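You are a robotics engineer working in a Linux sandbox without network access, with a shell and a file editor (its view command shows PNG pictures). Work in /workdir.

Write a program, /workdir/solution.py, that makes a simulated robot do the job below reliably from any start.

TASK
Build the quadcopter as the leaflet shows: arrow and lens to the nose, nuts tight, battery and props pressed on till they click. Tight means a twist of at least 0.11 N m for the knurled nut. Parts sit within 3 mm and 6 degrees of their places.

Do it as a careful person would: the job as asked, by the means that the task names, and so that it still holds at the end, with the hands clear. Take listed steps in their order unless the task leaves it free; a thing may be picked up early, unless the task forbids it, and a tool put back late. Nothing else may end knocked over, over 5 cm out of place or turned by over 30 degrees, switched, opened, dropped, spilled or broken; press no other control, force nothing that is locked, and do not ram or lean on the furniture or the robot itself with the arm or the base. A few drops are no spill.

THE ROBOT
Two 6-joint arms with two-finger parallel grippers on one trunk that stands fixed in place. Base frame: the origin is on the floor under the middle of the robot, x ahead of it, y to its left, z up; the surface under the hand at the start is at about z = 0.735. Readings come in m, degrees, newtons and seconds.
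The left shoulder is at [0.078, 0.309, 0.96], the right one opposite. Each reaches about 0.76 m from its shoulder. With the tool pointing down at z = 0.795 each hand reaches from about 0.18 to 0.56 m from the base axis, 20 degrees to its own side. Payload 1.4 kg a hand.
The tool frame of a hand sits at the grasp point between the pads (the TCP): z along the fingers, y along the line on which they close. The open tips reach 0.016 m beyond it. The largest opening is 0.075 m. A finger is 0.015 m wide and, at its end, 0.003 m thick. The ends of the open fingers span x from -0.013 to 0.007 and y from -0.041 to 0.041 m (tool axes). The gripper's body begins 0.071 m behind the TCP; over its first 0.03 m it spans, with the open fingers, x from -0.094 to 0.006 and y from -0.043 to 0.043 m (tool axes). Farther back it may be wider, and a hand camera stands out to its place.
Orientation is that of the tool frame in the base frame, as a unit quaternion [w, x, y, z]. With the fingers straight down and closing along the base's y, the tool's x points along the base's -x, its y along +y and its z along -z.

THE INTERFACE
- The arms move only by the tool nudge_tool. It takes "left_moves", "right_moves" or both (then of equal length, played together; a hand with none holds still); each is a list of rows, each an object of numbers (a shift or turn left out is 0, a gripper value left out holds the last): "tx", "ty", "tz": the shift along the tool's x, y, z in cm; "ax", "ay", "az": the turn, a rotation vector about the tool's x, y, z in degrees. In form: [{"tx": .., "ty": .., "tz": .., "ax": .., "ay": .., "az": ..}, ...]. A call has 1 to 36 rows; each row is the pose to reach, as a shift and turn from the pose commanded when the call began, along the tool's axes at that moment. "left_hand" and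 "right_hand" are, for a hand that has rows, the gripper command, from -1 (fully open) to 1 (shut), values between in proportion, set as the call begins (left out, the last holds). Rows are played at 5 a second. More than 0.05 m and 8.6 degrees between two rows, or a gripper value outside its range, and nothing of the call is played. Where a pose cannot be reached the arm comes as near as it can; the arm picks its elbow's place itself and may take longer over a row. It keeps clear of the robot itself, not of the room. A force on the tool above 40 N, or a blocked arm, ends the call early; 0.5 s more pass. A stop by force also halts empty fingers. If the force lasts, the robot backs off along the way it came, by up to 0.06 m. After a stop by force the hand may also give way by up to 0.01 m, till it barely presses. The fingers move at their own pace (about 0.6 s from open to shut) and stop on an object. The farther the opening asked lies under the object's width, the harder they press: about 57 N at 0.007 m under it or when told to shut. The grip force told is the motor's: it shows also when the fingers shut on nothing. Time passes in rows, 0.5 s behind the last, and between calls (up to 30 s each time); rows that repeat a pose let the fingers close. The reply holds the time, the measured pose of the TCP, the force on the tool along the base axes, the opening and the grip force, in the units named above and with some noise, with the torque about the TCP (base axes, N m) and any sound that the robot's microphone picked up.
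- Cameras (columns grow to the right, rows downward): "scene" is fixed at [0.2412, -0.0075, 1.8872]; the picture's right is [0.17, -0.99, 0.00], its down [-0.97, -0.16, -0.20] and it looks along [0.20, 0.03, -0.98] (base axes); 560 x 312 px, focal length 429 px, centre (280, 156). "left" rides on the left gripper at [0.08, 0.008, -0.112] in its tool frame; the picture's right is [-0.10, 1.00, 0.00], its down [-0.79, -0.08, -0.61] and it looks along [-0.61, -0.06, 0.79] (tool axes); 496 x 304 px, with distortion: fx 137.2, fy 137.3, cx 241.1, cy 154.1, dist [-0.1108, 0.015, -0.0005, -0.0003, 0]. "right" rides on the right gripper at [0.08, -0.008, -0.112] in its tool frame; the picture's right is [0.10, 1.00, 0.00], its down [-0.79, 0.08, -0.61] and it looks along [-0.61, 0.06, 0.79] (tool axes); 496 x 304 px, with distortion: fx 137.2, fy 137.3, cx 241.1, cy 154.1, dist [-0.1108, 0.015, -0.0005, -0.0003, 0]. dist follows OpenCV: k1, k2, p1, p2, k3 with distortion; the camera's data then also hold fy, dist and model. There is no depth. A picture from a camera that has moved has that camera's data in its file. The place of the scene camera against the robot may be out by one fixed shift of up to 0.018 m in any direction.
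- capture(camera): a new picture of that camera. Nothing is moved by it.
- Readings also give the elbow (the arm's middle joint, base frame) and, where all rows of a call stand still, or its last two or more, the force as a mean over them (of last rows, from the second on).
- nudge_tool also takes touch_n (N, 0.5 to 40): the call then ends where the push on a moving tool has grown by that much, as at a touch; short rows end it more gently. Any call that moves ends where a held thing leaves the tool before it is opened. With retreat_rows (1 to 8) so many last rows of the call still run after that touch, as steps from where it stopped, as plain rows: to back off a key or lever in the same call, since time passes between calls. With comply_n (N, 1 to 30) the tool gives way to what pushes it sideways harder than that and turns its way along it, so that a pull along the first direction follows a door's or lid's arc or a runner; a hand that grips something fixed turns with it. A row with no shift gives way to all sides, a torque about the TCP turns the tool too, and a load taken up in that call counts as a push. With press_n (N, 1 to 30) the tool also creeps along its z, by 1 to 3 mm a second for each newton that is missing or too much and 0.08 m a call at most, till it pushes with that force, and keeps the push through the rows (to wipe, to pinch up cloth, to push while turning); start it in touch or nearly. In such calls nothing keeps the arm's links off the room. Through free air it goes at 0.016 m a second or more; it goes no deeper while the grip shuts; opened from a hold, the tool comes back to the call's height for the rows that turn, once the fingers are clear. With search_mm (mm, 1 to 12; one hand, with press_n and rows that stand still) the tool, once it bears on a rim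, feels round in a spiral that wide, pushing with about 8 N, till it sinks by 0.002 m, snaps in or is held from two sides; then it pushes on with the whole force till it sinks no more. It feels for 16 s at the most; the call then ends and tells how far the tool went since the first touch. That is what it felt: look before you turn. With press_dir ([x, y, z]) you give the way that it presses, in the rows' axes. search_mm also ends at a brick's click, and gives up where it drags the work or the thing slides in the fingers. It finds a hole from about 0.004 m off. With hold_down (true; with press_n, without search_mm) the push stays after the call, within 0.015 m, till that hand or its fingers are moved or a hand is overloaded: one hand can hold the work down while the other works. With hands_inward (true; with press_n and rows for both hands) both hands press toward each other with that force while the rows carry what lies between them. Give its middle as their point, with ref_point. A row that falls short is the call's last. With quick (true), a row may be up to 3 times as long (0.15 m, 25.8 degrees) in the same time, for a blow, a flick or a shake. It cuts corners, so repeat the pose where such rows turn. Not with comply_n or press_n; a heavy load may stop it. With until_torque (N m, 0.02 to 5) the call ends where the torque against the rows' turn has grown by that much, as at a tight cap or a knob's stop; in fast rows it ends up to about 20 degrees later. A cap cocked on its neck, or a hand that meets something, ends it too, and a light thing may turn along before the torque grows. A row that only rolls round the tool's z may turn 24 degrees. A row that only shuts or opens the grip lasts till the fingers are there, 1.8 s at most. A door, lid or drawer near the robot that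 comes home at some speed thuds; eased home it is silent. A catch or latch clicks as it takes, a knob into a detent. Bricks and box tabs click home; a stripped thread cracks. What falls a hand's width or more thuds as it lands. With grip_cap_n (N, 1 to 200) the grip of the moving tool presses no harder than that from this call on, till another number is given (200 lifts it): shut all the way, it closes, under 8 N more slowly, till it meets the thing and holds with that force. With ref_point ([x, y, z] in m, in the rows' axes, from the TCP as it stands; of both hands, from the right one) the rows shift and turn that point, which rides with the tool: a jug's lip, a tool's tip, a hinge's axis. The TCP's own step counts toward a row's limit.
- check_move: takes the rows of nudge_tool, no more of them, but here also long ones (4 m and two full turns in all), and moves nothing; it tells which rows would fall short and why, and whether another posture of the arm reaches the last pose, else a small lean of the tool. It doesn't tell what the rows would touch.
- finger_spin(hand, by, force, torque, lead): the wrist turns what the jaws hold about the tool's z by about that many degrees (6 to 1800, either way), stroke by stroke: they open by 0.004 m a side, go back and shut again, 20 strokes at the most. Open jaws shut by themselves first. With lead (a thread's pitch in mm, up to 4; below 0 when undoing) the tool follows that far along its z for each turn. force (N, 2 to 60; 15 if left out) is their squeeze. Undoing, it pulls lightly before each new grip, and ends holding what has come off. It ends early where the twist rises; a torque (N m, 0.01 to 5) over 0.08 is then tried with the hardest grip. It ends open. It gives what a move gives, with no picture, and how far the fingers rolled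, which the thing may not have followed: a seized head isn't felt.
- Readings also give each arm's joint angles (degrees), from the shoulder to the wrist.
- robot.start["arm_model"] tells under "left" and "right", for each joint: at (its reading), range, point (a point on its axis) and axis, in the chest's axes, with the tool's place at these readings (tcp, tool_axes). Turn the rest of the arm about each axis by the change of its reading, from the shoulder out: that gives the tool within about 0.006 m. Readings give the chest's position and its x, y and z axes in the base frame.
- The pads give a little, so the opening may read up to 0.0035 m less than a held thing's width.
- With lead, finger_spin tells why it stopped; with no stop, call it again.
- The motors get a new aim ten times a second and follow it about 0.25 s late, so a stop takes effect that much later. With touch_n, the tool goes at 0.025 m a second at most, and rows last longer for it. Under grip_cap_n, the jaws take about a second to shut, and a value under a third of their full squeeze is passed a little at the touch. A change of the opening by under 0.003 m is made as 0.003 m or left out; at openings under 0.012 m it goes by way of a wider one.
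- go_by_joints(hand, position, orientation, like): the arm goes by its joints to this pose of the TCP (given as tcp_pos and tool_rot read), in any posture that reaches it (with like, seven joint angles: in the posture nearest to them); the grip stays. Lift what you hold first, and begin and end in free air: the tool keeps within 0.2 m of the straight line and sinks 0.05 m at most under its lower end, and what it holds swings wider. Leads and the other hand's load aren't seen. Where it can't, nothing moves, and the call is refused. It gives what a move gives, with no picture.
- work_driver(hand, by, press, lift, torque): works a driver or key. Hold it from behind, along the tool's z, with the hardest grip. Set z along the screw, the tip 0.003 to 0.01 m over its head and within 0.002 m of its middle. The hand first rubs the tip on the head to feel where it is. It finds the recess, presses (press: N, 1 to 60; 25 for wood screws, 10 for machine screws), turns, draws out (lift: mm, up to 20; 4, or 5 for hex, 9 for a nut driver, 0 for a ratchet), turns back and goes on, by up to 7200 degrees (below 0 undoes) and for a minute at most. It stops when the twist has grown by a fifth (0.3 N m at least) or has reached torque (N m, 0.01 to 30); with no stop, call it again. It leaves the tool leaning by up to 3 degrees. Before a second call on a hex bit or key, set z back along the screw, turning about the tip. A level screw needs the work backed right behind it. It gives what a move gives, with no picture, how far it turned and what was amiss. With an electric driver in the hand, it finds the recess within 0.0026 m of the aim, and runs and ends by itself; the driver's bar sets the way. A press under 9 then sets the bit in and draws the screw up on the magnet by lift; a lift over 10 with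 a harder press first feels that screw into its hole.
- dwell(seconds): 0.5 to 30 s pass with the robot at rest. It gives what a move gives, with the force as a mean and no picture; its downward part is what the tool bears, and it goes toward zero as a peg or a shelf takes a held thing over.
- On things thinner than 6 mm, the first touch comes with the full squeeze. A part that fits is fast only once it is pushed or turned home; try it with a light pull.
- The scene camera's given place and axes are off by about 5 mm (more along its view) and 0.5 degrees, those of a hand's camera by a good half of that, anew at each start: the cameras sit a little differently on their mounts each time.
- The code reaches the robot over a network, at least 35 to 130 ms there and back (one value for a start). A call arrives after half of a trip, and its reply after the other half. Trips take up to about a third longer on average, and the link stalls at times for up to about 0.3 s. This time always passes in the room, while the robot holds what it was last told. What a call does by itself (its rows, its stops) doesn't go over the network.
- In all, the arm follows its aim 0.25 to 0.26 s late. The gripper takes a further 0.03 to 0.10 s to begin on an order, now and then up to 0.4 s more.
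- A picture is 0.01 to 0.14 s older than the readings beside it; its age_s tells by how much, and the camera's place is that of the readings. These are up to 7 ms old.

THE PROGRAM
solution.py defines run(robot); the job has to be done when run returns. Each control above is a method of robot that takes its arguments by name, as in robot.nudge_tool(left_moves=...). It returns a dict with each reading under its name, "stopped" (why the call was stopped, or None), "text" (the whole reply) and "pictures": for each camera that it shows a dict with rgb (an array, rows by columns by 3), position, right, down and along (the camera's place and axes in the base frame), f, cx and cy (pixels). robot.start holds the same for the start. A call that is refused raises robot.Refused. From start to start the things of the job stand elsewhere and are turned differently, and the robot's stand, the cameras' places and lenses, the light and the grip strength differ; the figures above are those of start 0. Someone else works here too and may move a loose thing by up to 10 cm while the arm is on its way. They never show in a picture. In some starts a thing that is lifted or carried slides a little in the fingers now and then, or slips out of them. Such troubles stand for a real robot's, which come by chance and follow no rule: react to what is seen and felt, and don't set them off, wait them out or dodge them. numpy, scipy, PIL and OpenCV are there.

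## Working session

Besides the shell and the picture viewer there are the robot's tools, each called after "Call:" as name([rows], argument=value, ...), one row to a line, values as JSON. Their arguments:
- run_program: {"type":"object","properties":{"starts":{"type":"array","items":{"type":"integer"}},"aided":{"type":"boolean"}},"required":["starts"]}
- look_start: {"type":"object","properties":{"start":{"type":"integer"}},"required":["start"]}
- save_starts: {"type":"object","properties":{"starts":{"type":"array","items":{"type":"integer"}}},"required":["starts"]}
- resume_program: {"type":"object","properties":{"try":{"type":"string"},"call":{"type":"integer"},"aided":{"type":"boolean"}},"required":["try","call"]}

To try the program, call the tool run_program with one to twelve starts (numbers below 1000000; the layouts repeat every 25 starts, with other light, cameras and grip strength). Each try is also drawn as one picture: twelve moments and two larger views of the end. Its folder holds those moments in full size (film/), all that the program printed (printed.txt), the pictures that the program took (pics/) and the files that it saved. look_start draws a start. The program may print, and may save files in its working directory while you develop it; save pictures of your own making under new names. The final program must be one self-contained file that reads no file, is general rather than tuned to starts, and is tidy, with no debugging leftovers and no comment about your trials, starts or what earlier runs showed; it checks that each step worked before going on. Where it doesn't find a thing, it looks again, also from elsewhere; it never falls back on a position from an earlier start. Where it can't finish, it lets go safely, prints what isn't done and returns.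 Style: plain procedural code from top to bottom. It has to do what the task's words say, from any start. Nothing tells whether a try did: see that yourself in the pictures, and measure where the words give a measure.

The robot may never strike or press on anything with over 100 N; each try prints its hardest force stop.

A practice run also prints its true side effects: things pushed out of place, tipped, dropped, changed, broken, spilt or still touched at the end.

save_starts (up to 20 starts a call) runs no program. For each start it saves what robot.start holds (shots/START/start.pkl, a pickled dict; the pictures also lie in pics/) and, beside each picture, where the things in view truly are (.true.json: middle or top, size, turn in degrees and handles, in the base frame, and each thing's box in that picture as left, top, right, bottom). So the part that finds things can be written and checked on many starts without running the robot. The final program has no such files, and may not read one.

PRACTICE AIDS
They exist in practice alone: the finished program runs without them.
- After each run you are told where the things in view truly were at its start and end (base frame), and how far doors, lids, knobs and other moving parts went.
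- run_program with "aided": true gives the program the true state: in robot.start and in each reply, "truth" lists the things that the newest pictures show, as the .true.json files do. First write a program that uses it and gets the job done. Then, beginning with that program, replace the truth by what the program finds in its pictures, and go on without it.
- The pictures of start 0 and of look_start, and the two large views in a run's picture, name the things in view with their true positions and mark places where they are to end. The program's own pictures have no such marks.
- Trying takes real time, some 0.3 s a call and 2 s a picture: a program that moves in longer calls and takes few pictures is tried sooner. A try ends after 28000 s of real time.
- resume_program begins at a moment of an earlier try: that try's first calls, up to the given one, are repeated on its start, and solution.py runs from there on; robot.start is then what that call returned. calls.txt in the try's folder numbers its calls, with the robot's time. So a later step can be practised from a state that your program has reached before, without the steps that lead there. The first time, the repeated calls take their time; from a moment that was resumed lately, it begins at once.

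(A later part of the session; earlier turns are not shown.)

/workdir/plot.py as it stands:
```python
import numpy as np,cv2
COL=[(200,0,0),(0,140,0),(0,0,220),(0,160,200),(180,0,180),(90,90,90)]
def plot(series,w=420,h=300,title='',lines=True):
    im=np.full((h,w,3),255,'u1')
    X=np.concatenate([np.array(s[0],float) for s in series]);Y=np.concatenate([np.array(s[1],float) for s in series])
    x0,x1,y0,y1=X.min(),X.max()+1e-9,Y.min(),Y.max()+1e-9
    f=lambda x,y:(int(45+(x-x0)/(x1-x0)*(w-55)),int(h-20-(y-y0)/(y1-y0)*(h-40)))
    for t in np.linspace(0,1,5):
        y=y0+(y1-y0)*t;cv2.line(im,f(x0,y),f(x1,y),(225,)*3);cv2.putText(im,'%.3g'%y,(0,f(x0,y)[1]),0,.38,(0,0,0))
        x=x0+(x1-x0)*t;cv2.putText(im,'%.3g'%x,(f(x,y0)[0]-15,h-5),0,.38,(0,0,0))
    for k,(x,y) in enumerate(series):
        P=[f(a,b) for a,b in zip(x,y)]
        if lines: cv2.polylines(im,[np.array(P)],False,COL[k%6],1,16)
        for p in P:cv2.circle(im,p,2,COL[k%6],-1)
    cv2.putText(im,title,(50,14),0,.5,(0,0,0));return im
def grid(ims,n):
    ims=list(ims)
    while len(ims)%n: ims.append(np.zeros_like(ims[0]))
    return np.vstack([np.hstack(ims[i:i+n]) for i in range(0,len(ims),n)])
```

```bash
cd /workdir && cat src/m_skill.py
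```

```text
# ---------------------------------------------------------------- taking and setting down

def above(hand, T, height):
    return risen(hand, readings_for(hand, T), height)


def descend(hand, T, start, end):
    """Goes over to the upright line through the tool pose T and down it, between two heights above T."""
    heights_passed = np.linspace(start, end, 2 + int(abs(start - end) / 0.006))
    first = 3 if tool_pose(hand)[2, 3] - T[2, 3] < start - 0.002 else 1
    return follow(hand, [above(hand, T, h) for h in np.r_[[start] * first, heights_passed[1:]]])


def turn_wrist(hand, step):
    """Turns some joints by small angles, each with a run-up from its higher side, and leaves the others at rest."""
    q, raising = ARMS[hand]['q'], np.where(joint_slopes(hand, ARMS[hand]['q'])[2] < 0, -1, 1)
    run_up = np.where(step != 0, step + 1.5 * raising, 0)
    return follow(hand, [q + run_up] * 2 + list(np.linspace(q + run_up, q + step, 4)[1:]))


def turn_shoulder(hand, rise, firmness=0.0):
    """Raises or lowers the hand by the shoulder alone, with that many degrees to spare against friction."""
    q = ARMS[hand]['q']
    step = np.eye(6)[1] * (rise / joint_slopes(hand, q)[2, 1] - np.sign(rise) * firmness)
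    return follow(hand, list(np.linspace(q, q + step, 3 + int(abs(step[1]) / 0.3))[1:]))


def joint_steps(hand, now, goal):
    """The turns of shoulder and wrist that bring a pose riding with the tool to the goal's place and heading.

    Also gives how many mm each of these turns makes up for.
    """
    J, rows, joints, step = slopes_at(hand, now[:3, 3]), [0, 1, 2, 5], [1, 3, 4, 5], np.zeros(6)
    step[joints] = np.linalg.solve(J[np.ix_(rows, joints)], twist_between(now, goal)[rows])
    return step, abs(step) * np.r_[0, 0, 0, np.linalg.norm(J[:2, 3:5], axis=0) / MM, 0.7]


def widest_gap(maps, T, width):
    """By how much more than a part's width the jaws can open at a tool pose."""
    shut = min(headroom(maps, T, width + 5 * MM, 1), 0)
    return next((mm for mm in (16, 12, 9, 7) if width + mm * MM <= OPEN
                 and headroom(maps, T, width + mm * MM, 2) > shut - 0.001), 5) * MM


def is_there(name, view):
    """Whether a close view shows the part as it is believed to lie; if it clearly lies otherwise, that is noted.

    Glare can hide much of a part, so less is asked of the view each time that the part had to be found again.
    """
    thing = THINGS[name]
    kind, T = thing['kind'], thing['T']
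    count, share, _ = view['fits'].get(name, (0, 0, 0))
    if share > 0.55 and T[2, 3] > 0.022 and lean(T) < 20:
        return True
    found = poses_at(name, carry(T, ANCHOR[kind][None])[0] * [1, 1, 0], [view], 0.012, heights([name]))
    mine = likeness(name, T, [view])[1]
    print('there?', count, share, mine, [(s, lean(F), gap_between(F, T)) for s, F in found[:1]])
    if found and found[0][0] > max(mine + 0.06, 0.35):
        note_lying(name, found[0][1])
        thing['known'] = take_in(view['hand'], view, [name], 0.6)[1] > 0.6
        return False
    thing['known'] = min(share, (share + mine) / 1.45) > 0.5 - 0.1 * thing.get('doubted', 0)
    thing['doubted'] = 0 if thing['known'] else thing.get('doubted', 0) + 1
    return thing['known']


def is_held(name):
    """Whether the jaws are still as wide as the part; if not, it is lost."""
    thing = THINGS[name]
    if thing['hand'] and ARMS[thing['hand']]['opening'] < min(thing['width'] - 0.0045, 0.01):
        print(name, 'is not between the fingers')
        hand_over(name, None)
        thing['known'] = False
    return bool(thing['hand'])


def take(name, move):
    """Takes a part with the planned grasp; tells whether it is held that way."""
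    hand, grasp, skew, width = move['hand'], move['grasp'], move['skew'], skew_width(move['width'], move['skew'])
    thing, maps = THINGS[name], terrain([name])
    aim = skewed(thing['T'] @ grasp, skew)
    gap = widest_gap(maps, aim, width)
    if not travel(hand, above(hand, aim, 0.06), **{hand + '_hand': grip_value(width + gap)}):
        return False
    view = look(hand)
    if not is_there(name, view):
        return False
    descend(hand, skewed(thing['T'] @ grasp, skew), 0.055, 0.02)
    thing['wary'] = look(hand)['fits'][name][1] < 0.55 * view['fits'][name][1] and not thing.get('wary')
    if thing['wary']:
        return False
    aim = skewed(thing['T'] @ grasp, skew)
    low = headroom(maps, aim, width, 1) < 0.0016
    descend(hand, aim, 0.016, -0.002 * low)
    for _ in range(3):
        miss = twist_between(tool_pose(hand), aim)
        print('down', miss * TW, felt_force(hand), 'gap', gap / MM, ARMS[hand]['q'])
        if np.hypot(*miss[:2]) < 0.003 and -0.0017 < miss[2] < 0.002:
            break
        descend(hand, shifted(aim, miss[:3] * 0.5), 0.008, -0.002 * low)
    set_jaws(hand, 0, grip_cap_n=10)
    play(hand, [ARMS[hand]['command']] * 2, grip_cap_n=200, **{hand + '_hand': 1})
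    thing['T'] = aim @ inverse(grasp)
    loosen(thing['slot'], spreads(0, (0, 0, skew / 4)))
    hand_over(name, hand)
    thing.update({'width': move['width'], 'just taken': True})
    middle = carry(thing['T'] @ grasp, PAD[None])[0]
    loosen_about(name, PAD, spreads((.3, 3, .3), (1.5, .7, 1.5)))
    A = np.zeros((1, UNKNOWNS))
    A[0, thing['slot']:thing['slot'] + 6] = lever(thing['T'][:3, 3], middle)[1]
    learn(A, -middle[1:2], [0.0002])
    follow(hand, rising(hand, ARMS[hand]['q'], 0.035))
    if not is_held(name):
        thing.setdefault('failed', []).append(grasp)
        return False
    before = thing['T']
    fit = look(hand)['fits'][name]
    print('lifted', fit, twist_between(before, thing['T']) * TW, ARMS[hand]['opening'] / MM, gap_between(inverse(thing['T']), grasp))
    return fit[1] > 0.5 and np.less(gap_between(inverse(thing['T']), grasp), 5).all()


def let_go(name, hand, rise=0.05):
    """Opens the jaws and goes straight up."""
    thing = THINGS[name]
    set_jaws(hand, thing['width'] + widest_gap(terrain(), tool_pose(hand), thing['width']))
    hand_over(name, None)
    loosen(thing['slot'], spreads(1, 1.5))
    follow(hand, rising(hand, ARMS[hand]['q'], rise, 8))


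def set_down(name, T):
    """Sets a held part down at a free place and notes how it has come to lie."""
    thing = THINGS[name]
    hand, aim = thing['hand'], T @ inverse(thing['T'])
    if travel(hand, above(hand, aim, 0.025)) and is_held(name):
        descend(hand, aim, 0.022, -0.002)
        let_go(name, hand, 0.06)
        note_lying(name, rested(thing['kind'], thing['T'], heights([name])))
        loosen(thing['slot'], spreads((1.5, 1.5, 0), (0, 0, 3)))
        is_there(name, look(hand))


# ---------------------------------------------------------------- fitting a held part

# Where to try, in turn: along the camera's view, which is the least sure way, and across it.
TRIES = np.array([(0, 0), (-1.1, 0), (1.1, 0), (0, 0), (-.6, 1), (-.6, -1), (-2.3, 0), (2.3, 0), (.8, 1), (.8, -1)]) * MM
# Half the length and width of what first bears on the studs or the cradle (mm).
FEET = {**dict.fromkeys(KIT, (0, 0)), 'clamp': (STUD, STUD), 'deck': (STUD, STUD), 'driver': (POST, POST),
        'autopilot': (POST, POST), 'camera': (10, 10), 'battery': (14, 16)}


def bearing_down(slopes):
    """By how much the joints' commands must lead for each newton with which a point with these slopes bears down."""
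    return -np.degrees(slopes[2]) / STIFFNESS


def goal_of(name, mm=0.0):
    """The pose in which a part is to end, or so far above it."""
    return shifted(seat_now(THINGS[name]['kind'], THINGS[name]['seat']), mm * MM * UP)


def height_over(name, goal):
    return place_of(name)[2, 3] - goal[2, 3]


def aim_at(name, top):
    """From just above, sets the wrist so that the shoulder alone will lower a held part through the pose top."""
    hand, lag = THINGS[name]['hand'], np.zeros(6)
    for i in range(8):
        step, worth = joint_steps(hand, place_of(name), top)
        if height_over(name, top) < 0.0025:
            turn_shoulder(hand, 0.005 - height_over(name, top), 0.15 * i)
        elif worth.max() < 0.4 + 0.05 * i:
            break
        else:
            wanted, moving = ARMS[hand]['q'] + step, worth > 0.3
            turn_wrist(hand, (step + lag) * moving)
            lag += 0.4 * (wanted - ARMS[hand]['q']) * moving
    print('  tuned', i, worth[3:], twist_between(top, place_of(name)) * TW)


def slide_down(name, patience):
    """Lowers a part that has entered toward its seat, shaking it so many times at a place where it sticks."""
    hand, stuck = THINGS[name]['hand'], 0
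    while stuck <= patience and is_held(name):
        goal = goal_of(name)
        height = height_over(name, goal)
        if height < (0.0018 if stuck else 0.001):
            return
        shake = spun((1, 0, 0), 90 * stuck)[:3, 3] * (stuck > 0)
        aim = goal @ pose(shake, turn(2, 1.5 * (-1) ** stuck * (stuck > 0))) @ inverse(THINGS[name]['T'])
        descend(hand, aim, height - 0.002, max(height - 0.012, -0.003) - 0.001 * stuck)
        print('   down', twist_between(goal, place_of(name)) * TW, felt_force(hand))
        stuck = 0 if height_over(name, goal) < height - 0.002 else stuck + 1


def note_blocked(name, top):
    """A held part that cannot be lowered lies with its lowest corner on what it should enter."""
    T, (x, y) = place_of(name), FEET[THINGS[name]['kind']]
    corner = min(carry(T, np.array([(*p, 0) for p in oblong(-x, x, -y, y)]) * MM), key=lambda p: p[2])
    if abs(top[2, 3] - corner[2]) < 0.004:
        learn((lever(T[:3, 3], corner) @ thing_slopes(name))[2:3], [top[2, 3] - corner[2]], [0.0007])


def hover_over(name, depth):
    """Brings a held part to just above where it enters its seat, with a look on the way; tells whether it is still held."""
    thing = THINGS[name]
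    hand = thing['hand']
    if 'prop' in thing['kind']:
        motor_arm = carrier_of(thing['kind'], thing['seat'])
        loosen(THINGS[motor_arm]['slot'], spreads((.2, .2, 0), (0, 0, 1)))
    if travel(hand, above(hand, goal_of(name, depth) @ inverse(thing['T']), 0.025)) and is_held(name):
        fits = look(hand)['fits']
        print('over', fits[name], fits['board'], twist_between(goal_of(name, depth), place_of(name)) * TW, ARMS[hand]['q'])
        descend(hand, goal_of(name, depth) @ inverse(thing['T']), 0.022, 0.006)
        return is_held(name)
    return False


def has_entered(name, top):
    """Whether a held part has sunk below the pose top, and not beside what it should enter."""
    miss = place_of(name)[:3, 3] - top[:3, 3]
    return miss[2] < -0.003 and np.hypot(*miss[:2]) < 0.0065


def rubbing_ways(name):
    """The level steps of a held part for a degree of the first joint, and for one of the wrist that lifts it."""
    J = slopes_at(THINGS[name]['hand'], place_of(name)[:3, 3])
    return J[:3, 0] * [1, 1, 0], J[:3, 3] * [1, 1, 0] * np.sign(J[2, 3])


def rub(name, top, middle):
    """Rubs a part that bears on a shaft from side to side of a middle, while the wrist swings it on, till it sinks."""
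    hand = THINGS[name]['hand']
    arm, J, (across, onward) = ARMS[hand], slopes_at(hand, top[:3, 3]), rubbing_ways(name)
    lead, degree = SLACK + 2 * bearing_down(J), np.linalg.norm(across)
    command, drag = arm['q'] + lead, 0.4
    centre = arm['q'][0] - (place_of(name)[:3, 3] - middle) @ across / degree ** 2
    for i in range(22):
        side, ahead = (-1) ** i, (place_of(name) - top)[:3, 3] @ unit(onward)
        if height_over(name, top) < -0.003 or ahead > 0.004 or not is_held(name):
            break
        command[0] = centre + side * (0.0042 / degree + drag)
        command[1] = arm['q'][1] + lead[1] + friction_band(hand, arm['q'])[1]
        command[3] += 0.22 * np.sign(J[2, 3])
        play(hand, [(arm['command'] + command) / 2] + [command.copy()] * 2)
        reached = side * (place_of(name)[:3, 3] - middle) @ across / degree
        drag = np.clip(drag + 0.6 * (0.0042 - reached) / degree, 0.15, 1.3)
        print('    rub', reached / MM * side, (place_of(name) - top)[:3, 3] @ unit(onward) / MM, height_over(name, top) / MM, drag, felt_force(hand))
    play(hand, [arm['q'] + SLACK] * 2)


def insert(name):
    """Brings a held part over its seat and into it, trying round about if need be; tells whether it has entered."""
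    hand, kind = THINGS[name]['hand'], THINGS[name]['kind']
    if not hover_over(name, SEATS[kind][2]):
        return False
    for i, offset in enumerate(TRIES):
        view, top = look(hand), goal_of(name, SEATS[kind][2])
        print(' seen', view['fits'][name], view['fits']['board'], offset)
        aim = shifted(top, turn(2, heading(top[:3, 3] - view['T'][:3, 3]))[:, :2] @ offset)
        aim_at(name, shifted(aim, -0.003 * unit(rubbing_ways(name)[1])) if 'prop' in kind and i else aim)
        for firmness in (0.3, 0.8):
            if is_held(name) and height_over(name, top) > -0.003:
                turn_shoulder(hand, -height_over(name, top) - 0.005, firmness)
                print('  dipped', twist_between(top, place_of(name)) * TW, felt_force(hand))
        if is_held(name) and height_over(name, top) > -0.003:
            note_blocked(name, top)
            if 'prop' in kind:
                rub(name, goal_of(name, SEATS[kind][2]), aim[:3, 3])
        if not is_held(name) or has_entered(name, top):
            return is_held(name)
        turn_shoulder(hand, 0.005 - height_over(name, top), 0.1)
    return False
```

```bash
cd /workdir && cat src/n_fix.py src/o_job.py exp/full.py exp/harness.py
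```

```text
def press(name, forces):
    """Pushes a held part straight down and eases off again, harder each time, till it clicks.

    The shoulder cannot keep up the harder pushes, so their peak is brief.
    """
    hand, clicks = THINGS[name]['hand'], WORLD['clicks']
    arm = ARMS[hand]
    for force in forces:
        between = (readings_for(hand, goal_of(name) @ inverse(THINGS[name]['T'])) + arm['q']) / 2 + SLACK
        lead = bearing_down(slopes_at(hand, carry(tool_pose(hand), PAD[None])[0]))
        steady = min(force, 9.5 / lead[1])
        pushes = np.r_[np.linspace(0, steady, 5)[1:], force, force, np.linspace(steady, 0, 4)]
        play(hand, between + np.outer(pushes, lead), quick=True)
        miss = twist_between(goal_of(name), place_of(name))
        print('  pressed', force, steady, miss * TW, felt_force(hand), arm['opening'] / MM)
        if WORLD['clicks'] > clicks or np.hypot(*miss[:2]) > 0.008 or not is_held(name):
            break
    play(hand, [arm['q'] + SLACK] * 2)


# ---------------------------------------------------------------- screwing a nut down

NUT_WIDTH, NUT_GAP, NUT_TRAVEL = 0.0165, 0.024, 2000
WRIST_DELAY = np.array([0, 0, 0, .44, .44, .44])


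def arc_poses(name, arc, angles):
    """Tool poses on an arc round a nut's stud."""
    return pose(goal_of(name)[:3, 3], turn(2, angles)) @ arc['grasp']


def arc_angle(arc):
    return heading((tool_pose(arc['hand']) @ inverse(arc['grasp']))[:3, 0])


def arc_miss(name, arc):
    """How far the tool is off its arc: toward the stud, sideways and upward."""
    return (inverse(pose(goal_of(name)[:3, 3], turn(2, arc_angle(arc)))) @ tool_pose(arc['hand']) - arc['grasp'])[:3, 3]


def best_arc(name):
    """A hand, its grasp on a nut, and the angles between which it best swings round the stud clockwise."""
    maps, angles, options = terrain([name]), np.arange(180, -181, -5.0), []
    for tilt in range(0, 61, 5):
        R = turn(1, -tilt) @ DOWN
        grasp = pose(-R @ PAD, R)
        grasp = shifted(grasp, (0.0035 - carry(grasp, TIP_CORNERS)[:, 2].min()) * UP)
        tools = arc_poses(name, {'grasp': grasp}, angles)
        free = headroom(maps, tools, NUT_WIDTH, 1) > -0.001
        for hand in SIDE:
            q = readings_for(hand, tools)
            for elbow, cost in ((58, 0), (48, 3), (38, 8)):
                good = np.r_[False, free & (spare(q) > 5) & (q[:, 2] > elbow), False]
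                for first, end in np.nonzero(np.diff(good))[0].reshape(-1, 2):
                    if end - first > 5:
                        options.append((450 / (end - first - 1) + 0.5 * tilt + cost,
                                        {'hand': hand, 'grasp': grasp, 'start': angles[first], 'end': angles[end - 1]}))
    return min(options, key=lambda option: option[0], default=(0, None))[1]


def swing(name, arc, to, opening, sweep=0.016, **options):
    """Sets the jaws and swings along the arc to an angle, bearing down a little if they grip; gives the degrees turned.

    The wrist answers later than the shoulder, so it is told earlier, and moves the fingertips by at most the sweep a row.
    """
    hand, before, grips = arc['hand'], arc_angle(arc), opening < NUT_WIDTH
    angles = np.linspace(before, to, 2 + int(abs(to - before) / 4))
    q = np.array([readings_for(hand, T) for T in shifted(arc_poses(name, arc, angles), (not grips) * MM * UP)])
    sweeps = [np.linalg.norm(joint_slopes(hand, a)[:3, 3:] @ (b - a)[3:]) for a, b in zip(q, q[1:])]
    along = np.r_[0, np.cumsum(np.maximum(sweeps, abs(np.diff(angles)) * MM))]
    rows = np.arange(3 + int(along[-1] / sweep))
    speeds = np.r_[0, np.minimum(rows + 1, rows[::-1] + 1).clip(0, 3), 0]
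    path = np.array([np.interp(np.cumsum(speeds) / speeds.sum(), along / along[-1], joint) for joint in q.T]).T
    commands = np.array(commands_along(hand, path)[0])
    commands[1:-1] += WRIST_DELAY * np.gradient(path, axis=0)[1:-1]
    for i, newtons in enumerate(grips * 0.6 * speeds):
        point = carry(tool_at(hand, path[i]), PAD[None])[0]
        commands[i] += newtons * bearing_down(joint_slopes(hand, path[i], point))
    commands[0] = ARMS[hand]['command']
    play(hand, commands, quick=True, **{hand + '_hand': grip_value(opening)}, **options)
    return before - arc_angle(arc)


def reach_round(name, arc):
    """Puts open jaws round a nut on its stud, at the start of an arc; tells whether they are there."""
    hand, shift = arc['hand'], np.zeros(3)
    for _ in range(4):
        if not travel(hand, above(hand, arc_poses(name, arc, arc['start']), 0.03), **{hand + '_hand': grip_value(NUT_GAP)}):
            continue
        fits = look(hand)['fits']
        aim = arc_poses(name, arc, arc['start'])
        descend(hand, shifted(aim, shift), 0.029, 0.001)
        miss = aim[:3, 3] - tool_pose(hand)[:3, 3]
        print('round', hand, arc['start'] - arc['end'], 180 - lean(aim), -miss / MM, fits['board'], ARMS[hand]['q'])
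        if abs(miss[2]) < 0.004 and np.hypot(*miss[:2]) < 0.005:
            return True
        shift = shift + 0.6 * miss.clip(-0.004, 0.004) * [1, 1, 0]
        follow(hand, rising(hand, ARMS[hand]['q'], 0.03 + miss[2], 8))
    return False


def resists(name, arc):
    """Whether a gripped nut holds the wrist back when it is turned on a little."""
    hand = arc['hand']
    turned = swing(name, arc, arc_angle(arc) - 8, 0, 0.004)
    lag = abs(ARMS[hand]['command'] - ARMS[hand]['q'])[5] - ARMS[hand]['friction'][5]
    print('  resists?', turned, lag, ARMS[hand]['command'] - ARMS[hand]['q'], WORLD['reading'][hand + '_ft_torque'], felt_force(hand))
    play(hand, [(ARMS[hand]['command'] + ARMS[hand]['q'] + SLACK) / 2] + [ARMS[hand]['q'] + SLACK] * 2)
    return lag > 1.3


def turn_nut(name, arc):
    """Spins a nut down with a light grip and the last turn with a hard one; stops when it is tight or not met."""
    thing, hand, resisted = THINGS[name], arc['hand'], 0
    for _ in range(90):
        if thing['turned'] < NUT_TRAVEL - 300:
            turned = swing(name, arc, arc['end'], NUT_WIDTH - 0.003)
        else:
            turned = swing(name, arc, arc['end'], 0, 0.011, until_torque=0.15)
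        stopped = 'torque' in WORLD['stopped']
        report(name, arc, turned)
        if WORLD['reading'][hand + '_grip_force'] < 4 or ARMS[hand]['opening'] < 0.011:
            return False
        thing['turned'] += turned
        if (stopped or arc_angle(arc) > arc['end'] + 10) and resists(name, arc):
            resisted = resisted + 1 if turned < 30 else 1
        else:
            resisted = 0
        if resisted > 1 or thing['turned'] > NUT_TRAVEL + 1500:
            return resisted > 1
        if resisted:
            set_jaws(hand, NUT_GAP)
        near_start = arc_angle(arc) > arc['start'] - 25
        swing(name, arc, (arc['start'] + arc['end']) / 2 if near_start else arc['start'], NUT_GAP)
        miss = arc_miss(name, arc)
        print('  back', miss / MM)
        if not -0.003 < miss[2] < 0.005 or np.hypot(*miss[:2]) > 0.006:
            return False
    return False


def screw_down(name):
    """Screws down a nut that has been set on its stud; tells whether it is tight. One that is not there counts as lost."""
    thing, arc, tight, missed = THINGS[name], best_arc(name), False, 0
    thing['turned'] = 0
    for _ in range(6 if arc else 0):
        hand, before = arc['hand'], thing['turned']
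        if reach_round(name, arc):
            tight = turn_nut(name, arc)
            missed += thing['turned'] == before
            set_jaws(hand, NUT_GAP)
            follow(hand, rising(hand, ARMS[hand]['q'], 0.035, 8))
        jostle(0.7, 1.5)
        put(name, goal_of(name, np.clip(4.5 - thing['turned'] / 450, 0, 4.5)), spreads((1, 1, 1.5), .3))
        view = look(hand)
        is_seated(name, view)
        thing['known'] = missed < 2 or view['fits'][name][1] > 0.4 or thing['turned'] > 360
        if tight or not thing['known'] or thing['turned'] > NUT_TRAVEL + 1500:
            break
    return tight


# ---------------------------------------------------------------- the job

def is_seated(name, view):
    """Whether the view shows the part in its seat."""
    count, share, _ = view['fits'].get(name, (0, 0, 0))
    miss = twist_between(goal_of(name), THINGS[name]['T'])
    print('seated?', count, share, miss * TW)
    miss[5] *= SEATS[THINGS[name]['kind']][1] > 15
    return share > 0.45 and np.linalg.norm(miss[:3]) < 0.0026 and np.linalg.norm(miss[3:]) < np.radians(5)


def note_fitted(name, fast=True):
    """Takes a part to be in its seat from now on."""
    thing = THINGS[name]
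    carrier = carrier_of(thing['kind'], thing['seat'])
    A = thing_slopes(name) - lever(THINGS[carrier]['T'][:3, 3], thing['T'][:3, 3]) @ thing_slopes(carrier)
    learn(A[:5], twist_between(thing['T'], goal_of(name))[:5], spreads((.4, .4, .3), .5)[:5])
    thing.update(placed=True, fast=fast)


def fasten(name):
    """Brings a held part into its seat and makes it fast there; if that works, it is noted as fitted."""
    thing, clicks = THINGS[name], WORLD['clicks']
    kind, hand = thing['kind'], thing['hand']
    if insert(name):
        slide_down(name, 0 if kind in CLIPPED or kind == 'nut' else 4)
        if is_held(name) and kind in CLIPPED and WORLD['clicks'] == clicks:
            press(name, (16, 24, 31, 38, 44))
        elif is_held(name) and kind != 'nut' and height_over(name, goal_of(name)) > 0.002:
            press(name, (6,))
    elif thing['hand'] or gap_between(thing['T'], goal_of(name, SEATS[kind][2]))[0] > 12:
        return
    if not is_held(name):
        put(name, goal_of(name, 2), spreads((1, 1, 2), (2, 2, 6)))
    let_go(name, hand)
    jostle(0.4, 0.5)
    if kind == 'nut':
        tight = screw_down(name)
        if thing['known']:
            note_fitted(name, tight)
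    elif is_seated(name, look(hand)) and kind not in CLIPPED or kind in CLIPPED and WORLD['clicks'] > clicks:
        note_fitted(name)


def fit(name, aside=False):
    """Takes a part and fits it to a seat, or only sets it aside; tells whether that has been done."""
    thing, anew, looked_again = THINGS[name], False, False
    for attempt in range(12):
        if not thing['known'] and not find_again(name):
            break
        move = plan(name, aside or anew and bool(thing['hand']))
        for skew in (25, -25, 38, -38):
            if move is None and not thing['hand']:
                move = plan(name, True, skew)
        if move is None:
            print('NOPLAN', name, thing['hand'])
            if thing['hand']:
                put_down_anywhere(name)
            elif looked_again:
                break
            else:
                thing['known'], looked_again = False, True
            continue
        print('PLAN', name, move['hand'], move['seat'] is not None and move['seat'][:2, 3] / MM, move['steps'] + move['skew'] * 100, move['cost'], move['width'] / MM,
              180 - lean(place_of(name) @ move['grasp']), 180 - lean(move['to'] @ move['grasp']))
        anew, thing['seat'] = False, move['seat']
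        if not thing['hand'] and not take(name, move):
            continue
        if move['seat'] is None:
            set_down(name, move['to'])
            if aside and not thing['hand'] and name not in in_the_way():
                return True
        else:
            fasten(name)
            if thing['placed']:
                return True
            anew = True
            thing.setdefault('failed', []).append(move['grasp'])
    if thing['hand']:
        put_down_anywhere(name)
    return False


def put_down_anywhere(name):
    """Sets a held part down on free ground in whatever attitude lets it fall and topple least."""
    thing, maps, rng = THINGS[name], terrain(), np.random.default_rng(0)
    hand, spots = thing['hand'], free_ground(maps)
    spots = spots[rng.integers(len(spots), size=3000)]
    tools = pose(spots, pointing(hand, spots, *rng.uniform((-20, -100, -60), (55, 100, 60), (3000, 3)).T))
    points = carry(tools @ thing['T'], SKIN[thing['kind']][::3])
    tools = shifted(tools, -points[..., 2].min(1, keepdims=True) * UP)
    fall = (-headroom(maps, tools, thing['width'] + 0.005)).clip(0)
    parts = shifted(tools, fall[:, None] * UP) @ thing['T']
    costs = fall / 0.003 + lean(parts) / 30 + reach_costs(hand, tools, 0.02) + 10 * np.linalg.norm(spots, axis=1)
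    costs[(height_at(maps[8], points) != 0).any(1) | (height_at(FROM_SITE, points) < 16).any(1)] += 100
    set_down(name, parts[costs.argmin()])


def in_the_way():
    """The loose parts that lie where the motor arms come to be."""
    return [name for name, thing in THINGS.items() if thing['known'] and not thing['placed']
            and height_at(FROM_SITE, carry(thing['T'], SKIN[thing['kind']])).min() < 14]


STEPS = ['arm'] * 4 + ['clamp', 'driver', 'camera', 'autopilot', 'deck'] + ['nut'] * 4 + ['battery'] + [
    'green prop', 'orange prop'] * 2


def build():
    """Goes through the leaflet's steps in their order, as long as each one works."""
    for kind in STEPS[sum(thing['placed'] for thing in THINGS.values()) - 1:]:
        name = min((name for name, thing in THINGS.items() if thing['kind'] == kind and not thing['placed']),
                   key=lambda name: name not in in_the_way())
        mark(name)
        for other in in_the_way() if kind == 'arm' else []:
            if other != name:
                fit(other, aside=True)
        if not fit(name):
            return


def run(robot):
    if not resumed(robot):
        begin_belief(robot.start)
        begin_arms(robot)
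        if not find_board():
            print('Not done: the project board was not found, so nothing was built.')
            return
        find_parts(survey())
        print('missing', [name for name, thing in THINGS.items() if not thing['known']])
        for name, thing in THINGS.items():
            if not thing['known']:
                find_again(name)
    build()
    mark('end')
    for hand in SIDE:
        travel(hand, PARKED)
    undone = [name for name, thing in THINGS.items() if name != 'frame' and not thing.get('fast')]
    print('Not done: ' + ', '.join(undone) + '.' if undone else 'The quadcopter is built.')
def report(name,arc,turned):
    r=WORLD['reading'];hand=arc['hand']
    print('stroke',THINGS[name]['turned'],turned,arc_miss(name,arc)/MM,felt_force(hand),ARMS[hand]['opening']/MM,r[hand+'_grip_force'],(ARMS[hand]['command']-ARMS[hand]['q'])[5])


# ======== development harness
import pickle, time, traceback, types, builtins, glob, os
_LOG = []
_T0 = time.time()
_BASE = [0]
TW = np.array([1e3] * 3 + [57.3] * 3)
def _short(x):
    if isinstance(x, (np.ndarray, tuple, list)): return '(' + ' '.join(_short(v) for v in x) + ')'
    return ('%.0f' if abs(x) > 20 else '%.1f' if abs(x) > 1 else '%.2f') % x if isinstance(x, (float, np.floating)) else str(x)
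def print(*a, **k):
    open('out.txt', 'a').write('[%d] ' % (len(_LOG) + _BASE[0]) + ' '.join(map(_short, a)) + '\n')
def _pack(r):
    r = dict(r)
    if r.get('pictures'):
        r['pictures'] = {c: {**p, 'rgb': cv2.imencode('.png', p['rgb'])[1]} for c, p in r['pictures'].items()}
    return r
def _proxy(robot):
    def wrap(name):
        def call(**kw):
            t0 = time.time()
            try: r = getattr(robot, name)(**kw)
            except robot.Refused as e:
                _LOG.append((name, kw, str(e))); raise
            _LOG.append((name, kw, {**_pack(r), 'real': time.time() - t0}))
            for line in r.get('text', '').splitlines():
                if name != 'capture' and not line.startswith(('left_', 'right_', 'time_s', 'chest', 'stops so', 'left joints', 'right joints', 'truth')): print('TEXT', line[:170])
            return r
        return call
    return types.SimpleNamespace(start=robot.start, Refused=robot.Refused, **{n: wrap(n) for n in
        ('nudge_tool', 'capture', 'go_by_joints', 'check_move', 'finger_spin', 'dwell')})
def _key(r): return np.r_[r['time_s'] / 1000, r['left_tcp_pos'], r['right_tcp_pos']]
def mark(tag):
    if _LOG and _LOG[-1][0] == 'capture': note_reading(WORLD['robot'].dwell(seconds=.5))
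    n = len(_LOG) + _BASE[0]
    things = {k: {a: b for a, b in t.items() if a != 'tops'} for k, t in THINGS.items()}
    pickle.dump((_key(WORLD['reading']), n, {k: v for k, v in WORLD.items() if k not in ('robot', 'bare', 'views', 'reading')}, ARMS, things), open('ck%d.pkl' % n, 'wb'))
    print('MARK', tag, 't=%.0f real=%.0f' % (WORLD['reading']['time_s'], time.time() - _T0))
def resumed(robot):
    if robot.start['time_s'] < 1: return False
    cks = [(np.abs(pickle.load(open(f, 'rb'))[0] - _key(robot.start)).max(), f) for f in glob.glob('/workdir/runs/*/ck*.pkl')]
    d, f = min(cks); _, n, W, A, T = pickle.load(open(f, 'rb'))
    WORLD.update({'clicks': 0, **W}, robot=robot, views=[]); ARMS.update(A); THINGS.update(T); _BASE[0] = n
    note_reading(robot.start); print('RESUMED', f, d * 1e3); open('from.txt', 'w').write(f)
    return True
_run = run
def run(robot):
    np.set_printoptions(precision=2, suppress=True, linewidth=200)
    try: _run(_proxy(robot))
    except Exception: print(traceback.format_exc()); builtins.print(traceback.format_exc()[-600:])
    finally:
        pickle.dump((_pack(robot.start), _LOG), open('log.pkl', 'wb'))
        print('real %.0f s cpu %.0f s' % (time.time() - _T0, time.process_time()))
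```

```bash
cd /workdir && python3 odd.py "" 024_start111 024_start112 024_start113 024_start114 024_start115 024_start116 024_start121 | cut -c1-330; cat dev.py | head -120
```

```text
== 024_start111
   arm 1@40: |driver l~2 w44 t5/5 |green prop 2 r~2 w14 t18/44 |l w16 t35/35 T@80[the held thing left the tool] LOST@81 |l w16 t35/35 D1
   arm 3@141: |r w16 t45/45 ?144(.02 .37 .40 .27 8.2 5.6) |r w16 t50/50 D1
   arm 4@175: |l w16 t5/5 D3 S209(.77 (1.00 .05 -2.0 1.3 .88 .55))
   nut 2@465: |l w16 t25/25 D1 OFF@490 R(155 15.0 z15.2)) R(155 15.0 z11.5)) R(155 15.0 z3.1)) S507(.67 (.21 .22 4.2 -.01 -.01 -.12)) R(155 15.0 z1.6)) R(155 15.0 z-3.1))
   nut 3@559: |r w16 t5/5 D12 R(225 5.0 z2.0))
   battery@731: |r w32 t20/20 slid@744 D1 P16 T@756[heard: snap] P24
   green prop 1@761: |r~2 w14 t38/36 T@772[the held thing left the tool] |r~2 w14 t38/37 LOST@774 |r~2 w14 t39/36 |l w14 t25/25 D2 D2 D2 D2 D1 D2 slid@924 D2 D2 D2 D2 NOPLAN@1017 |l w14 t25/25 L.15 |l w14 t23/24 D3 D2 D2 slid@1165 slid@1187 D6 |l~2 w14 t45/51 ?1223(.28 .28 .65 .13 7.8 166) |l w14 t25/25 D2 D7 T@1316[heard: snap]
   orange prop 1@1321: |r w14 t15/15 D2 T@1353[heard: snap] P16
   green prop 2@1358: |r w14 t0/1 D2 T@1378[heard: snap] P16
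   orange prop 2@1383: |r~2 w14 t26/51 ?1385(.91 .23 .23 90 .12 1.6) |l w14 t0/1 D2 D2 D2 D2 D2 D2 D2 D2 D2 D1 P16 T@1607[heard: snap] P24
   end@1612: The quadcopter is built.
== 024_start112
   arm 1@40: |driver l~2 w44 t10/10 |nut 4 l~2 w16 t15/15 |orange prop 2 r~2 w14 t42/45 |l w16 t30/30 D3
   arm 2@115: |l~2 w16 t5/5 |r w16 t45/45 D1
   arm 3@156: |l~2 w16 t0/0 |r w16 t40/40 D1
   arm 4@197: |l~2 w16 t5/5 |r w16 t45/45 D3
   camera@292: |l~2 w20 t25/25 |r w20 t20/20 D2
   autopilot@331: |l~2 w41 t25/25 |r w41 t25/25 D1
   nut 4@646: |r w16 t30/30 D1 R(170 15.0 z14.3)) R(170 15.0 z1.1)) S723(.46 (-.48 .14 -.01 .00 .00 .64))
   battery@724: |r w32 t25/25 D1 P16 T@745[heard: snap] P24
   green prop 1@750: |r w14 t45/45 D2 P16 T@778[the arm was blocked; the com] P24 T@780[heard: snap] T@780[the arm was blocked; the com] P31
   orange prop 1@786: |r~2 w14 t31/39 ?801(.46 -.00 .44 .24 8.0 18.7) |r w14 t35/35 D2 T@823[heard: snap] P16
   green prop 2@828: |r~2 w14 t13/54 |r w14 t5/5 D2 P16 P24 T@868[heard: snap] P31
   orange prop 2@873: |l w14 t15/15 D2 D2 D2 D2 D2 D2 P16 T@988[heard: snap] P24
   end@993: The quadcopter is built.
== 024_start113
   arm 1@40: |driver r~2 w44 t6/10 |autopilot l~2 w41 t30/30 |l w16 t25/25 D3
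   arm 2@105: |l~2 w16 t15/15 |r w16 t45/45 D1
   arm 3@147: |r w16 t45/45 D5
   arm 4@190: |l~2 w16 t10/10 |r w16 t10/10 D1
   clamp@232: |r w46 t20/20 ?234(.58 .25 .25 2.6 4.4 3.2) D1
   camera@278: |l w20 t35/35 |l~2 w20 t35/35 |r w20 t15/15 D2
   deck@347: |r w44 t30/30 D2 S372(.46 (-.89 .38 -.77 -.04 -.07 .01))
   nut 1@373: |r w16 t30/30 D1 R(125 25 z7.0)) R(125 25 z7.0)) R(125 25 z-.50)) T@438[the held thing left the tool] R(125 25 z2.4))
   nut 2@469: |r w16 t35/35 D3 R(105 30 z1.6)) T@570[the held thing left the tool] T@592[the held thing left the tool] T@669[the held thing left the tool]
   nut 4@760: |r w16 t25/25 D5 R(220 10.0 z5.6)) R(220 10.0 z4.4)) R(220 10.0 z.50)) S840(.48 (.93 .04 -.01 .00 -.00 -.37))
   battery@841: |r w32 t20/20 ?843(.45 .77 .75 .41 1.3 2.8) |r w32 t20/20 D1 P16 T@871[heard: snap] P24
   green prop 1@876: |r w14 t45/45 D2 D2 P16 T@926[heard: snap] P24 S930(.70 (-2.0 -.75 .52 .77 .54 .38))
   orange prop 1@931: |r~2 w14 t32/55 ?933(.79 .28 .28 90 1.2 10.5) |r w14 t30/30 D2 D2 D2 D2 D2 D2 D2 D2 D2 D2 |r~2 w14 t45/29 |r w14 t30/30 D1 P16 T@1125[heard: snap] P24
   green prop 2@1130: |r~2 w14 t7/59 |r w14 t5/5 D2 P16 T@1165[heard: snap] P24
   orange prop 2@1170: |r~3 w20 t18/29 ?1172(.77 .22 .23 90 .17 1.5) ?1185(.87 .21 .21 89 .09 .57) |l~2 w14 t48/40 |l w14 t10/10 D2 P16 P24 T@1221[heard: snap] P31
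   end@1226: The quadcopter is built.
== 024_start114
   arm 1@39: |nut 2 l~2 w16 t15/15 |green prop 1 l~2 w14 t51/40 |l w16 t35/35 D1
   arm 2@93: |l~2 w16 t10/10 |r w16 t25/25 D1
   arm 3@137: |l~2 w16 t25/25 |r w16 t45/45 D1
   clamp@206: |r w13 t35/35 ?209(.74 .26 .25 .66 7.7 1.1) D1
   camera@264: |l~2 w31 t30/30 |l w20 t35/35 ?282(.76 .27 .26 .83 .37 2.6) L.48 |l w20 t35/35 D1
   autopilot@302: |l w41 t52/45 L.48 |l w41 t52/45 D1
   deck@326: |r~2 w19 t20/20 |r w44 t45/45 D1
   nut 1@369: |r w16 t39/45 ?371(.54 .30 .29 .05 .88 45) D3 R(90 50 z3.5)) T@527[the held thing left the tool]
   nut 3@758: |l w16 t45/45 slid@771 |l w16 t45/53 D1 R(90 55 z1.5)) R(90 55 z4.0)) R(90 55 z5.0)) R(90 55 z5.5)) R(90 55 z2.4)) T@1288[the held thing left the tool] R(90 55 z5.5)) R(90 55 z4.6)) R(90 55 z4.4)) R(90 55 z4.1)) R(90 55 z5.2)) R(90 55 z3.8))
   nut 4@1753: |l w16 t35/35 ?1755(.44 .93 .91 .19 1.6 14.6) |l w16 t45/45 ?1763(.43 .87 .86 .21 .54 30) L.48 |l w16 t45/45 D2 R(105 35 z3.4))
   battery@1842: |r w32 t40/40 D1 P16 T@1869[heard: snap] P24
   green prop 1@1874: |l w14 t45/45 ?1877(.47 .46 .45 1.3 1.6 180) |l w14 t45/45 ?1883(.48 .48 .47 .95 1.8 1.1) D2 D2 T@1938[heard: snap] P16
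   orange prop 1@1943: |r w14 t45/45 ?1946(.82 .26 .25 1.0 1.2 1.2) D2 P16 P24 T@1969[heard: snap] T@1969[the arm was blocked; the com] P31
   green prop 2@1975: |r~2 w14 t18/56 |r w14 t10/10 D1 P16 T@2015[heard: snap] P24
   orange prop 2@2020: |r~2 w14 t48/45 LOST@2028 |r~3 w20 t16/16 |l~2 w14 t36/55 ?2050(.90 .24 .23 91 .12 .73) ?2065(.63 .26 .26 1.8 .80 3.6) |l w14 t15/15 D1 P16 P24 T@2085[heard: snap] P31
   end@2090: Not done: nut 3.
== 024_start115
   arm 1@40: |camera l~2 w20 t40/40 |nut 1 r~2 w16 t10/10 |l w16 t40/40 D3
   arm 2@109: |l w16 t45/45 ?111(.74 .21 .21 .76 1.3 .74) |l w16 t45/45 ?115(.78 .27 .27 .74 1.1 .70) D1
   arm 3@137: |l~3 w28 t4/3 |l~2 w28 t38/55 |r w16 t15/15 D1
   arm 4@195: |l~2 w16 t5/5 |r w16 t45/45 D2
   clamp@238: |r w46 t31/30 ?240(.65 .29 .26 1.00 3.3 1.8) D3
   autopilot@316: |l w41 t51/45 L.45 |l w41 t52/45 D4 S355(.34 (.77 .62 -.26 -.17 .08 .28)) |r w41 t25/25 ?358(.77 .00 -.00 22 12.1 38) D3
   deck@391: |r w44 t30/30 ?393(.51 .61 .60 .20 .61 .41) D1
   nut 4@688: |l w16 t25/25 D7 R(140 25 z5.5)) R(140 25 z4.8)) R(140 25 z3.6))
   battery@857: |r w32 t25/25 |r~2 w32 t24/25 ?875(.54 .79 .79 .74 .24 .72) |r w32 t25/25 ?877(.48 .78 .78 .68 .22 .73) |r w32 t25/25 ?883(.48 .80 .79 .18 1.2 1.5) D1 P16 T@902[heard: snap] P24
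   green prop 1@907: |r~2 w14 t13/61 ?922(.54 .65 .61 1.7 3.1 11.0) |l w14 t35/35 D2 D2 P16 P24 T@985[the arm was blocked; the com] P31 T@987[heard: snap] T@987[the arm was blocked; the com] P38
   orange prop 1@993: |r w14 t30/30 D2 P16 T@1017[heard: snap] P24
   green prop 2@1022: |r~2 w14 t40/36 LOST@1031 |r~2 w14 t40/36 LOST@1044 |r~2 w14 t35/55 ?1050(.89 .23 .21 91 .43 2.8) |r w14 t5/5 D2 P16 P24 T@1090[heard: snap] P31
   orange prop 2@1095: |r~2 w14 t31/60 ?1097(.80 .15 .15 90 .59 1.8) |l w14 t5/5 D2 T@1134[heard: snap] P16
   end@1139: The quadcopter is built.
== 024_start116
   arm 1@40: |green prop 2 r~2 w14 t40/36 |l w16 t10/10 D5
   arm 4@162: |l w16 t0/0 D5
   driver@240: |l w44 t14/25 ?242(.49 .18 .44 19.2 6.1 90) |l w44 t6/25 D1
   battery@617: |r w32 t30/30 D1 T@638[heard: snap] P16
   green prop 1@643: |r~2 w14 t1/0 |l w14 t25/25 D2 D2 T@710[heard: snap] P16
   orange prop 1@715: |r w14 t30/30 D2 D2 P16 T@770[heard: snap] P24
   green prop 2@775: |r w14 t5/5 D2 P16 P24 T@806[heard: snap] P31
   orange prop 2@811: |r~2 w14 t35/41 ?813(.90 .25 .25 91 .28 2.2) |l w14 t0/0 D2 P16 P24 T@849[heard: snap] P31
   end@854: The quadcopter is built.
== 024_start121
   arm 1@40: |deck r~2 w44 t40/40 |nut 2 l~2 w16 t30/30 |nut 3 r~2 w16 t10/10 |l w16 t45/45 D1
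   arm 2@111: |l~2 w16 t50/50 ?125(.36 .01 .12 9.6 181 172) |r w16 t35/35 D1
   arm 4@195: |l~2 w28 t25/25 |r w28 t55/55 D3
   autopilot@330: |l~2 w41 t45/50 L.36 |l~2 w41 t45/50 |r w41 t45/45 D4
   nut 2@523: |r w16 t50/50 slid@545 slid@569 D13 R(90 55 z3.7))
   battery@1183: |r w32 t55/55 OFF@1184 slid@1201 D1 T@1212[heard: snap] P16
   green prop 1@1217: |r~2 w14 t31/30 |l w14 t63/63 L.00 |l w14 t62/63 D2 D2 D2 T@1350[left hand out of reach, appr] T@1354[left hand out of reach, appr] T@1356[left hand out of reach, appr] D1 T@1360[the left forearm leant on so] D1 T@1361[the left forearm leant on so] T@1362[the left forearm leant on so] slid@1363 T@1365[the l
   orange prop 1@1531: |r w14 t50/51 ?1534(.71 .25 .24 .71 1.2 .86) D2 T@1572[right hand out of reach, app] D2 D2 T@1591[heard: snap] P16
   green prop 2@1596: |r~2 w14 t47/45 |r w14 t15/15 D2 P16 T@1633[heard: snap] P24
   orange prop 2@1638: |r w14 t31/30 D2 T@1670[heard: snap] P16
   end@1675: The quadcopter is built.
import pickle,json,time,sys,os,glob
for f in sorted(glob.glob('/workdir/src/*.py')): exec(compile(open(f).read(),f,'exec'))
from plot import grid,plot
np.set_printoptions(precision=2,suppress=True,linewidth=200)
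def show(fn,im): cv2.imwrite(fn,np.ascontiguousarray(im[:,:,::-1]))
def zoom(view,P,size,n=480,pts=(),g=.6):
    P=np.array(P,float);C=view['T'][:3,3];a=unit(P-C);r=unit(np.cross(a,[1e-3,0,1]));d=np.cross(a,r);s=size/n
    u,v=np.meshgrid(np.arange(n)-n/2,np.arange(n)-n/2)
    uv=project(view,P+u[...,None]*r*s+v[...,None]*d*s).astype('f4')
    im=(255*np.clip(cv2.remap(view['image'],uv[...,0],uv[...,1],cv2.INTER_CUBIC)*.7,0,1)**g).astype('u1')
    for px,col in pts:
        if not len(px): continue
        R=rays_through(view,px);R=R[R@a>.1];X=R*(np.linalg.norm(P-C)/(R@a))[:,None]
        for x,y in zip(X@r/s+n/2,X@d/s+n/2):
            if 0<x<n and 0<y<n: cv2.circle(im,(int(x*8),int(y*8)),7,col,-1,16,3)
    return im
def outline(view,scene=None):
    sc=list((scene or view['scene']).values());s=outline_samples(view,sc,[i for i in range(len(sc)) if i!=1])
    return s['pixel'] if s else np.zeros((0,2))
def over(view,P=None,size=.12,n=480,scene=None,text=''):
    px=outline(view,scene)
    if P is not None: im=zoom(view,P,size,n,[(px,(255,0,0))])
    else:
        k=n/304;im=cv2.resize((255*np.clip(view['image']*.7,0,1)**.6).astype('u1'),None,fx=k,fy=k,interpolation=cv2.INTER_CUBIC)
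        for x,y in (px+.5)*k-.5: cv2.circle(im,(int(x*8),int(y*8)),6,(255,0,0),-1,16,3)
    cv2.putText(im,str(text),(4,16),0,.5,(255,255,0),1);return im
TW=np.array([1e3]*3+[57.3]*3)
import types
def unpack(r):
    if isinstance(r,str): return r
    r=dict(r)
    if r.get('pictures'): r['pictures']={c:{**p,'rgb':cv2.imdecode(p['rgb'],1)} for c,p in r['pictures'].items()}
    return r
class Refused(Exception): pass
class End(Exception): pass
POS=[0]
def fake(run,stop=10**9):
    start,log=pickle.load(open(glob.glob(f'/workdir/runs/{run}/log.pkl')[0],'rb'))[:2];POS[0]=0
    def wrap(name):
        def call(**kw):
            if POS[0]>=min(len(log),stop): raise End('end')
            n,k,r=log[POS[0]]
            if n!=name: raise End(f'diverged at {POS[0]}: {n} logged, {name} asked')
            POS[0]+=1
            if isinstance(r,str): raise Refused(r)
            return unpack(r)
        return call
    return types.SimpleNamespace(start=unpack(start),Refused=Refused,log=log,**{n:wrap(n) for n in('nudge_tool','capture','go_by_joints','check_move','finger_spin','dwell')})
def pics(run,calls,crop=(0,304,100,400),k=1.5,fn='v/a.png',per=4):
    log=fake(run).log;ims=[];base=base_of(run)
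    for c in calls:
        while log[c-1-base][0]!='capture': c+=1
        p=list(log[c-1-base][2]['pictures'].values())[0]
        im=cv2.resize(cv2.imdecode(p['rgb'],1)[crop[0]:crop[1],crop[2]:crop[3]],None,fx=k,fy=k,interpolation=cv2.INTER_CUBIC)
        cv2.putText(im,str(c),(4,16),0,.5,(255,255,0),1);ims.append(im)
    while len(ims)%min(per,len(ims)): ims.append(ims[0]*0)
    show(fn,np.vstack([np.hstack(ims[i:i+per]) for i in range(0,len(ims),per)]))
def replay(run,stop):
    """re-run that try's own solution.py on its log up to a call; gives its globals"""
    src=open(f'/workdir/runs/{run}/solution.py').read().split('# ======== development harness')[0]
    g={'print':lambda *a,**k:None,'TW':TW};exec(src,g)
    try: g['run'](fake(run,stop))
    except End as e: print(e)
    for k in('WORLD','ARMS','THINGS'): globals()[k].clear();globals()[k].update(g[k])
    return g
def rerun(run,stop=10**9,patch=''):
    """that try's own solution (with its harness, prints off) on its log; patch may wrap functions"""
    d=glob.glob(f'/workdir/runs/{run}')[0];os.makedirs('/tmp/dry',exist_ok=True);cwd=os.getcwd();os.chdir('/tmp/dry')
    g={};exec(open(d+'/solution.py').read(),g);g.update(print=lambda *a,**k:None,say=print,POS=POS);exec(patch,g)
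    try: g['_run'](g['_proxy'](fake(run,stop)))
    except End as e: print(e)
    os.chdir(cwd)
    for k in('WORLD','ARMS','THINGS'): globals()[k].clear();globals()[k].update(g[k])
    return g
def trace(run):
    """per call: hand, all row commands (joint angles), measured q"""
    r=fake(run);cmd={};out={}
    for i,(n,k,rep) in enumerate(r.log):
        if isinstance(rep,str) or n=='capture': continue
        for h in SIDE:
            if n=='go_by_joints' and k['hand']==h:
                w,x,y,z=k['orientation'];cmd[h]=pose(k['position'],Rotation.from_quat([x,y,z,w]).as_matrix())
            if n=='nudge_tool' and h+'_moves' in k and h in cmd:
                Ts=np.array([cmd[h]@pose(np.array([m['tx'],m['ty'],m['tz']])/100,Rotation.from_rotvec([m['ax'],m['ay'],m['az']],degrees=True).as_matrix()) for m in k[h+'_moves']])
                cmd[h]=Ts[-1];out[i+1]=(h,joints_for(h,Ts),read_angles(h,rep),rep)
    return out
def ck(run,n):
    _,n,W,A,T=pickle.load(open(glob.glob(f'/workdir/runs/{run}/ck{n}.pkl')[0],'rb'));WORLD.clear();WORLD.update(W,views=[]);ARMS.update(A);THINGS.update(T)
def why(n):
    kind=THINGS[n]['kind'];G,w,c=grasps_for(kind);maps=terrain([n]);T=place_of(n)
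    print(n,T[:3,3]*1e3,round(heading(T[:3,0])),round(lean(T)),len(G))
    for hand in SIDE:
        r=reach_costs(hand,T@G,.02);ok=np.isfinite(r);pick=ok.copy();pick[ok]=np.isfinite(room_costs(maps,T@G[ok],w[ok],False)) if ok.any() else []
        print(hand,'pick',ok.sum(),pick.sum(),end=' seats ')
        for S in free_seats(kind)[0][::max(1,len(free_seats(kind)[0])//8)]:
            r=reach_costs(hand,S@G,(SEATS[kind][2]+8)*MM);ok=np.isfinite(r)
            print(ok.sum(),np.isfinite(room_costs(maps,S@G[ok],w[ok],True)).sum() if ok.any() else 0,end=' | ')
        print()

def base_of(run):
    f=glob.glob(f'/workdir/runs/{run}/from.txt');return int(open(f[0]).read().split('ck')[-1][:-4]) if f else 0

def recheck(run,stop,patch='',n=None,current=False):
    """that try's own solution on its log, from the last checkpoint before stop; views are kept in VIEWS by call"""
    d=f'/workdir/runs/{run}';os.makedirs('/tmp/dry',exist_ok=True);cwd=os.getcwd();os.chdir('/tmp/dry');base=base_of(run)
    n=n or max(k for k in (int(f.split('ck')[-1][:-4]) for f in glob.glob(d+'/ck*.pkl')) if k<stop)
    g={};exec(open('/workdir/solution.py' if current else d+'/solution.py').read(),g);r=fake_loose(run,stop-base);r.note=g['note_reading'];POS[0]=n-base
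    _,n,W,A,T=pickle.load(open(f'{d}/ck{n}.pkl','rb'));g['WORLD'].update(W,views=[],robot=r,reading=r.log[n-base-1][2]);g['ARMS'].update(A);g['THINGS'].update(T)
    g.update(print=lambda *a,**k:None,say=print,POS=POS,mark=lambda t:r.dwell(seconds=.5) if r.log[POS[0]][0]=='dwell' else None,VIEWS={},BASE=base)
    exec('''_look=look
def look(hand):
    v=_look(hand);VIEWS[POS[0]+BASE]=v;return v
''',g);exec(patch,g)
    try: g['build']()
    except End as e: str(e)=='end' or print(e)
    os.chdir(cwd)
    for k in('WORLD','ARMS','THINGS'): globals()[k].clear();globals()[k].update(g[k])
    return g
def tile(ims,per=4,fn='v/a.png'):
    ims=list(ims)
```

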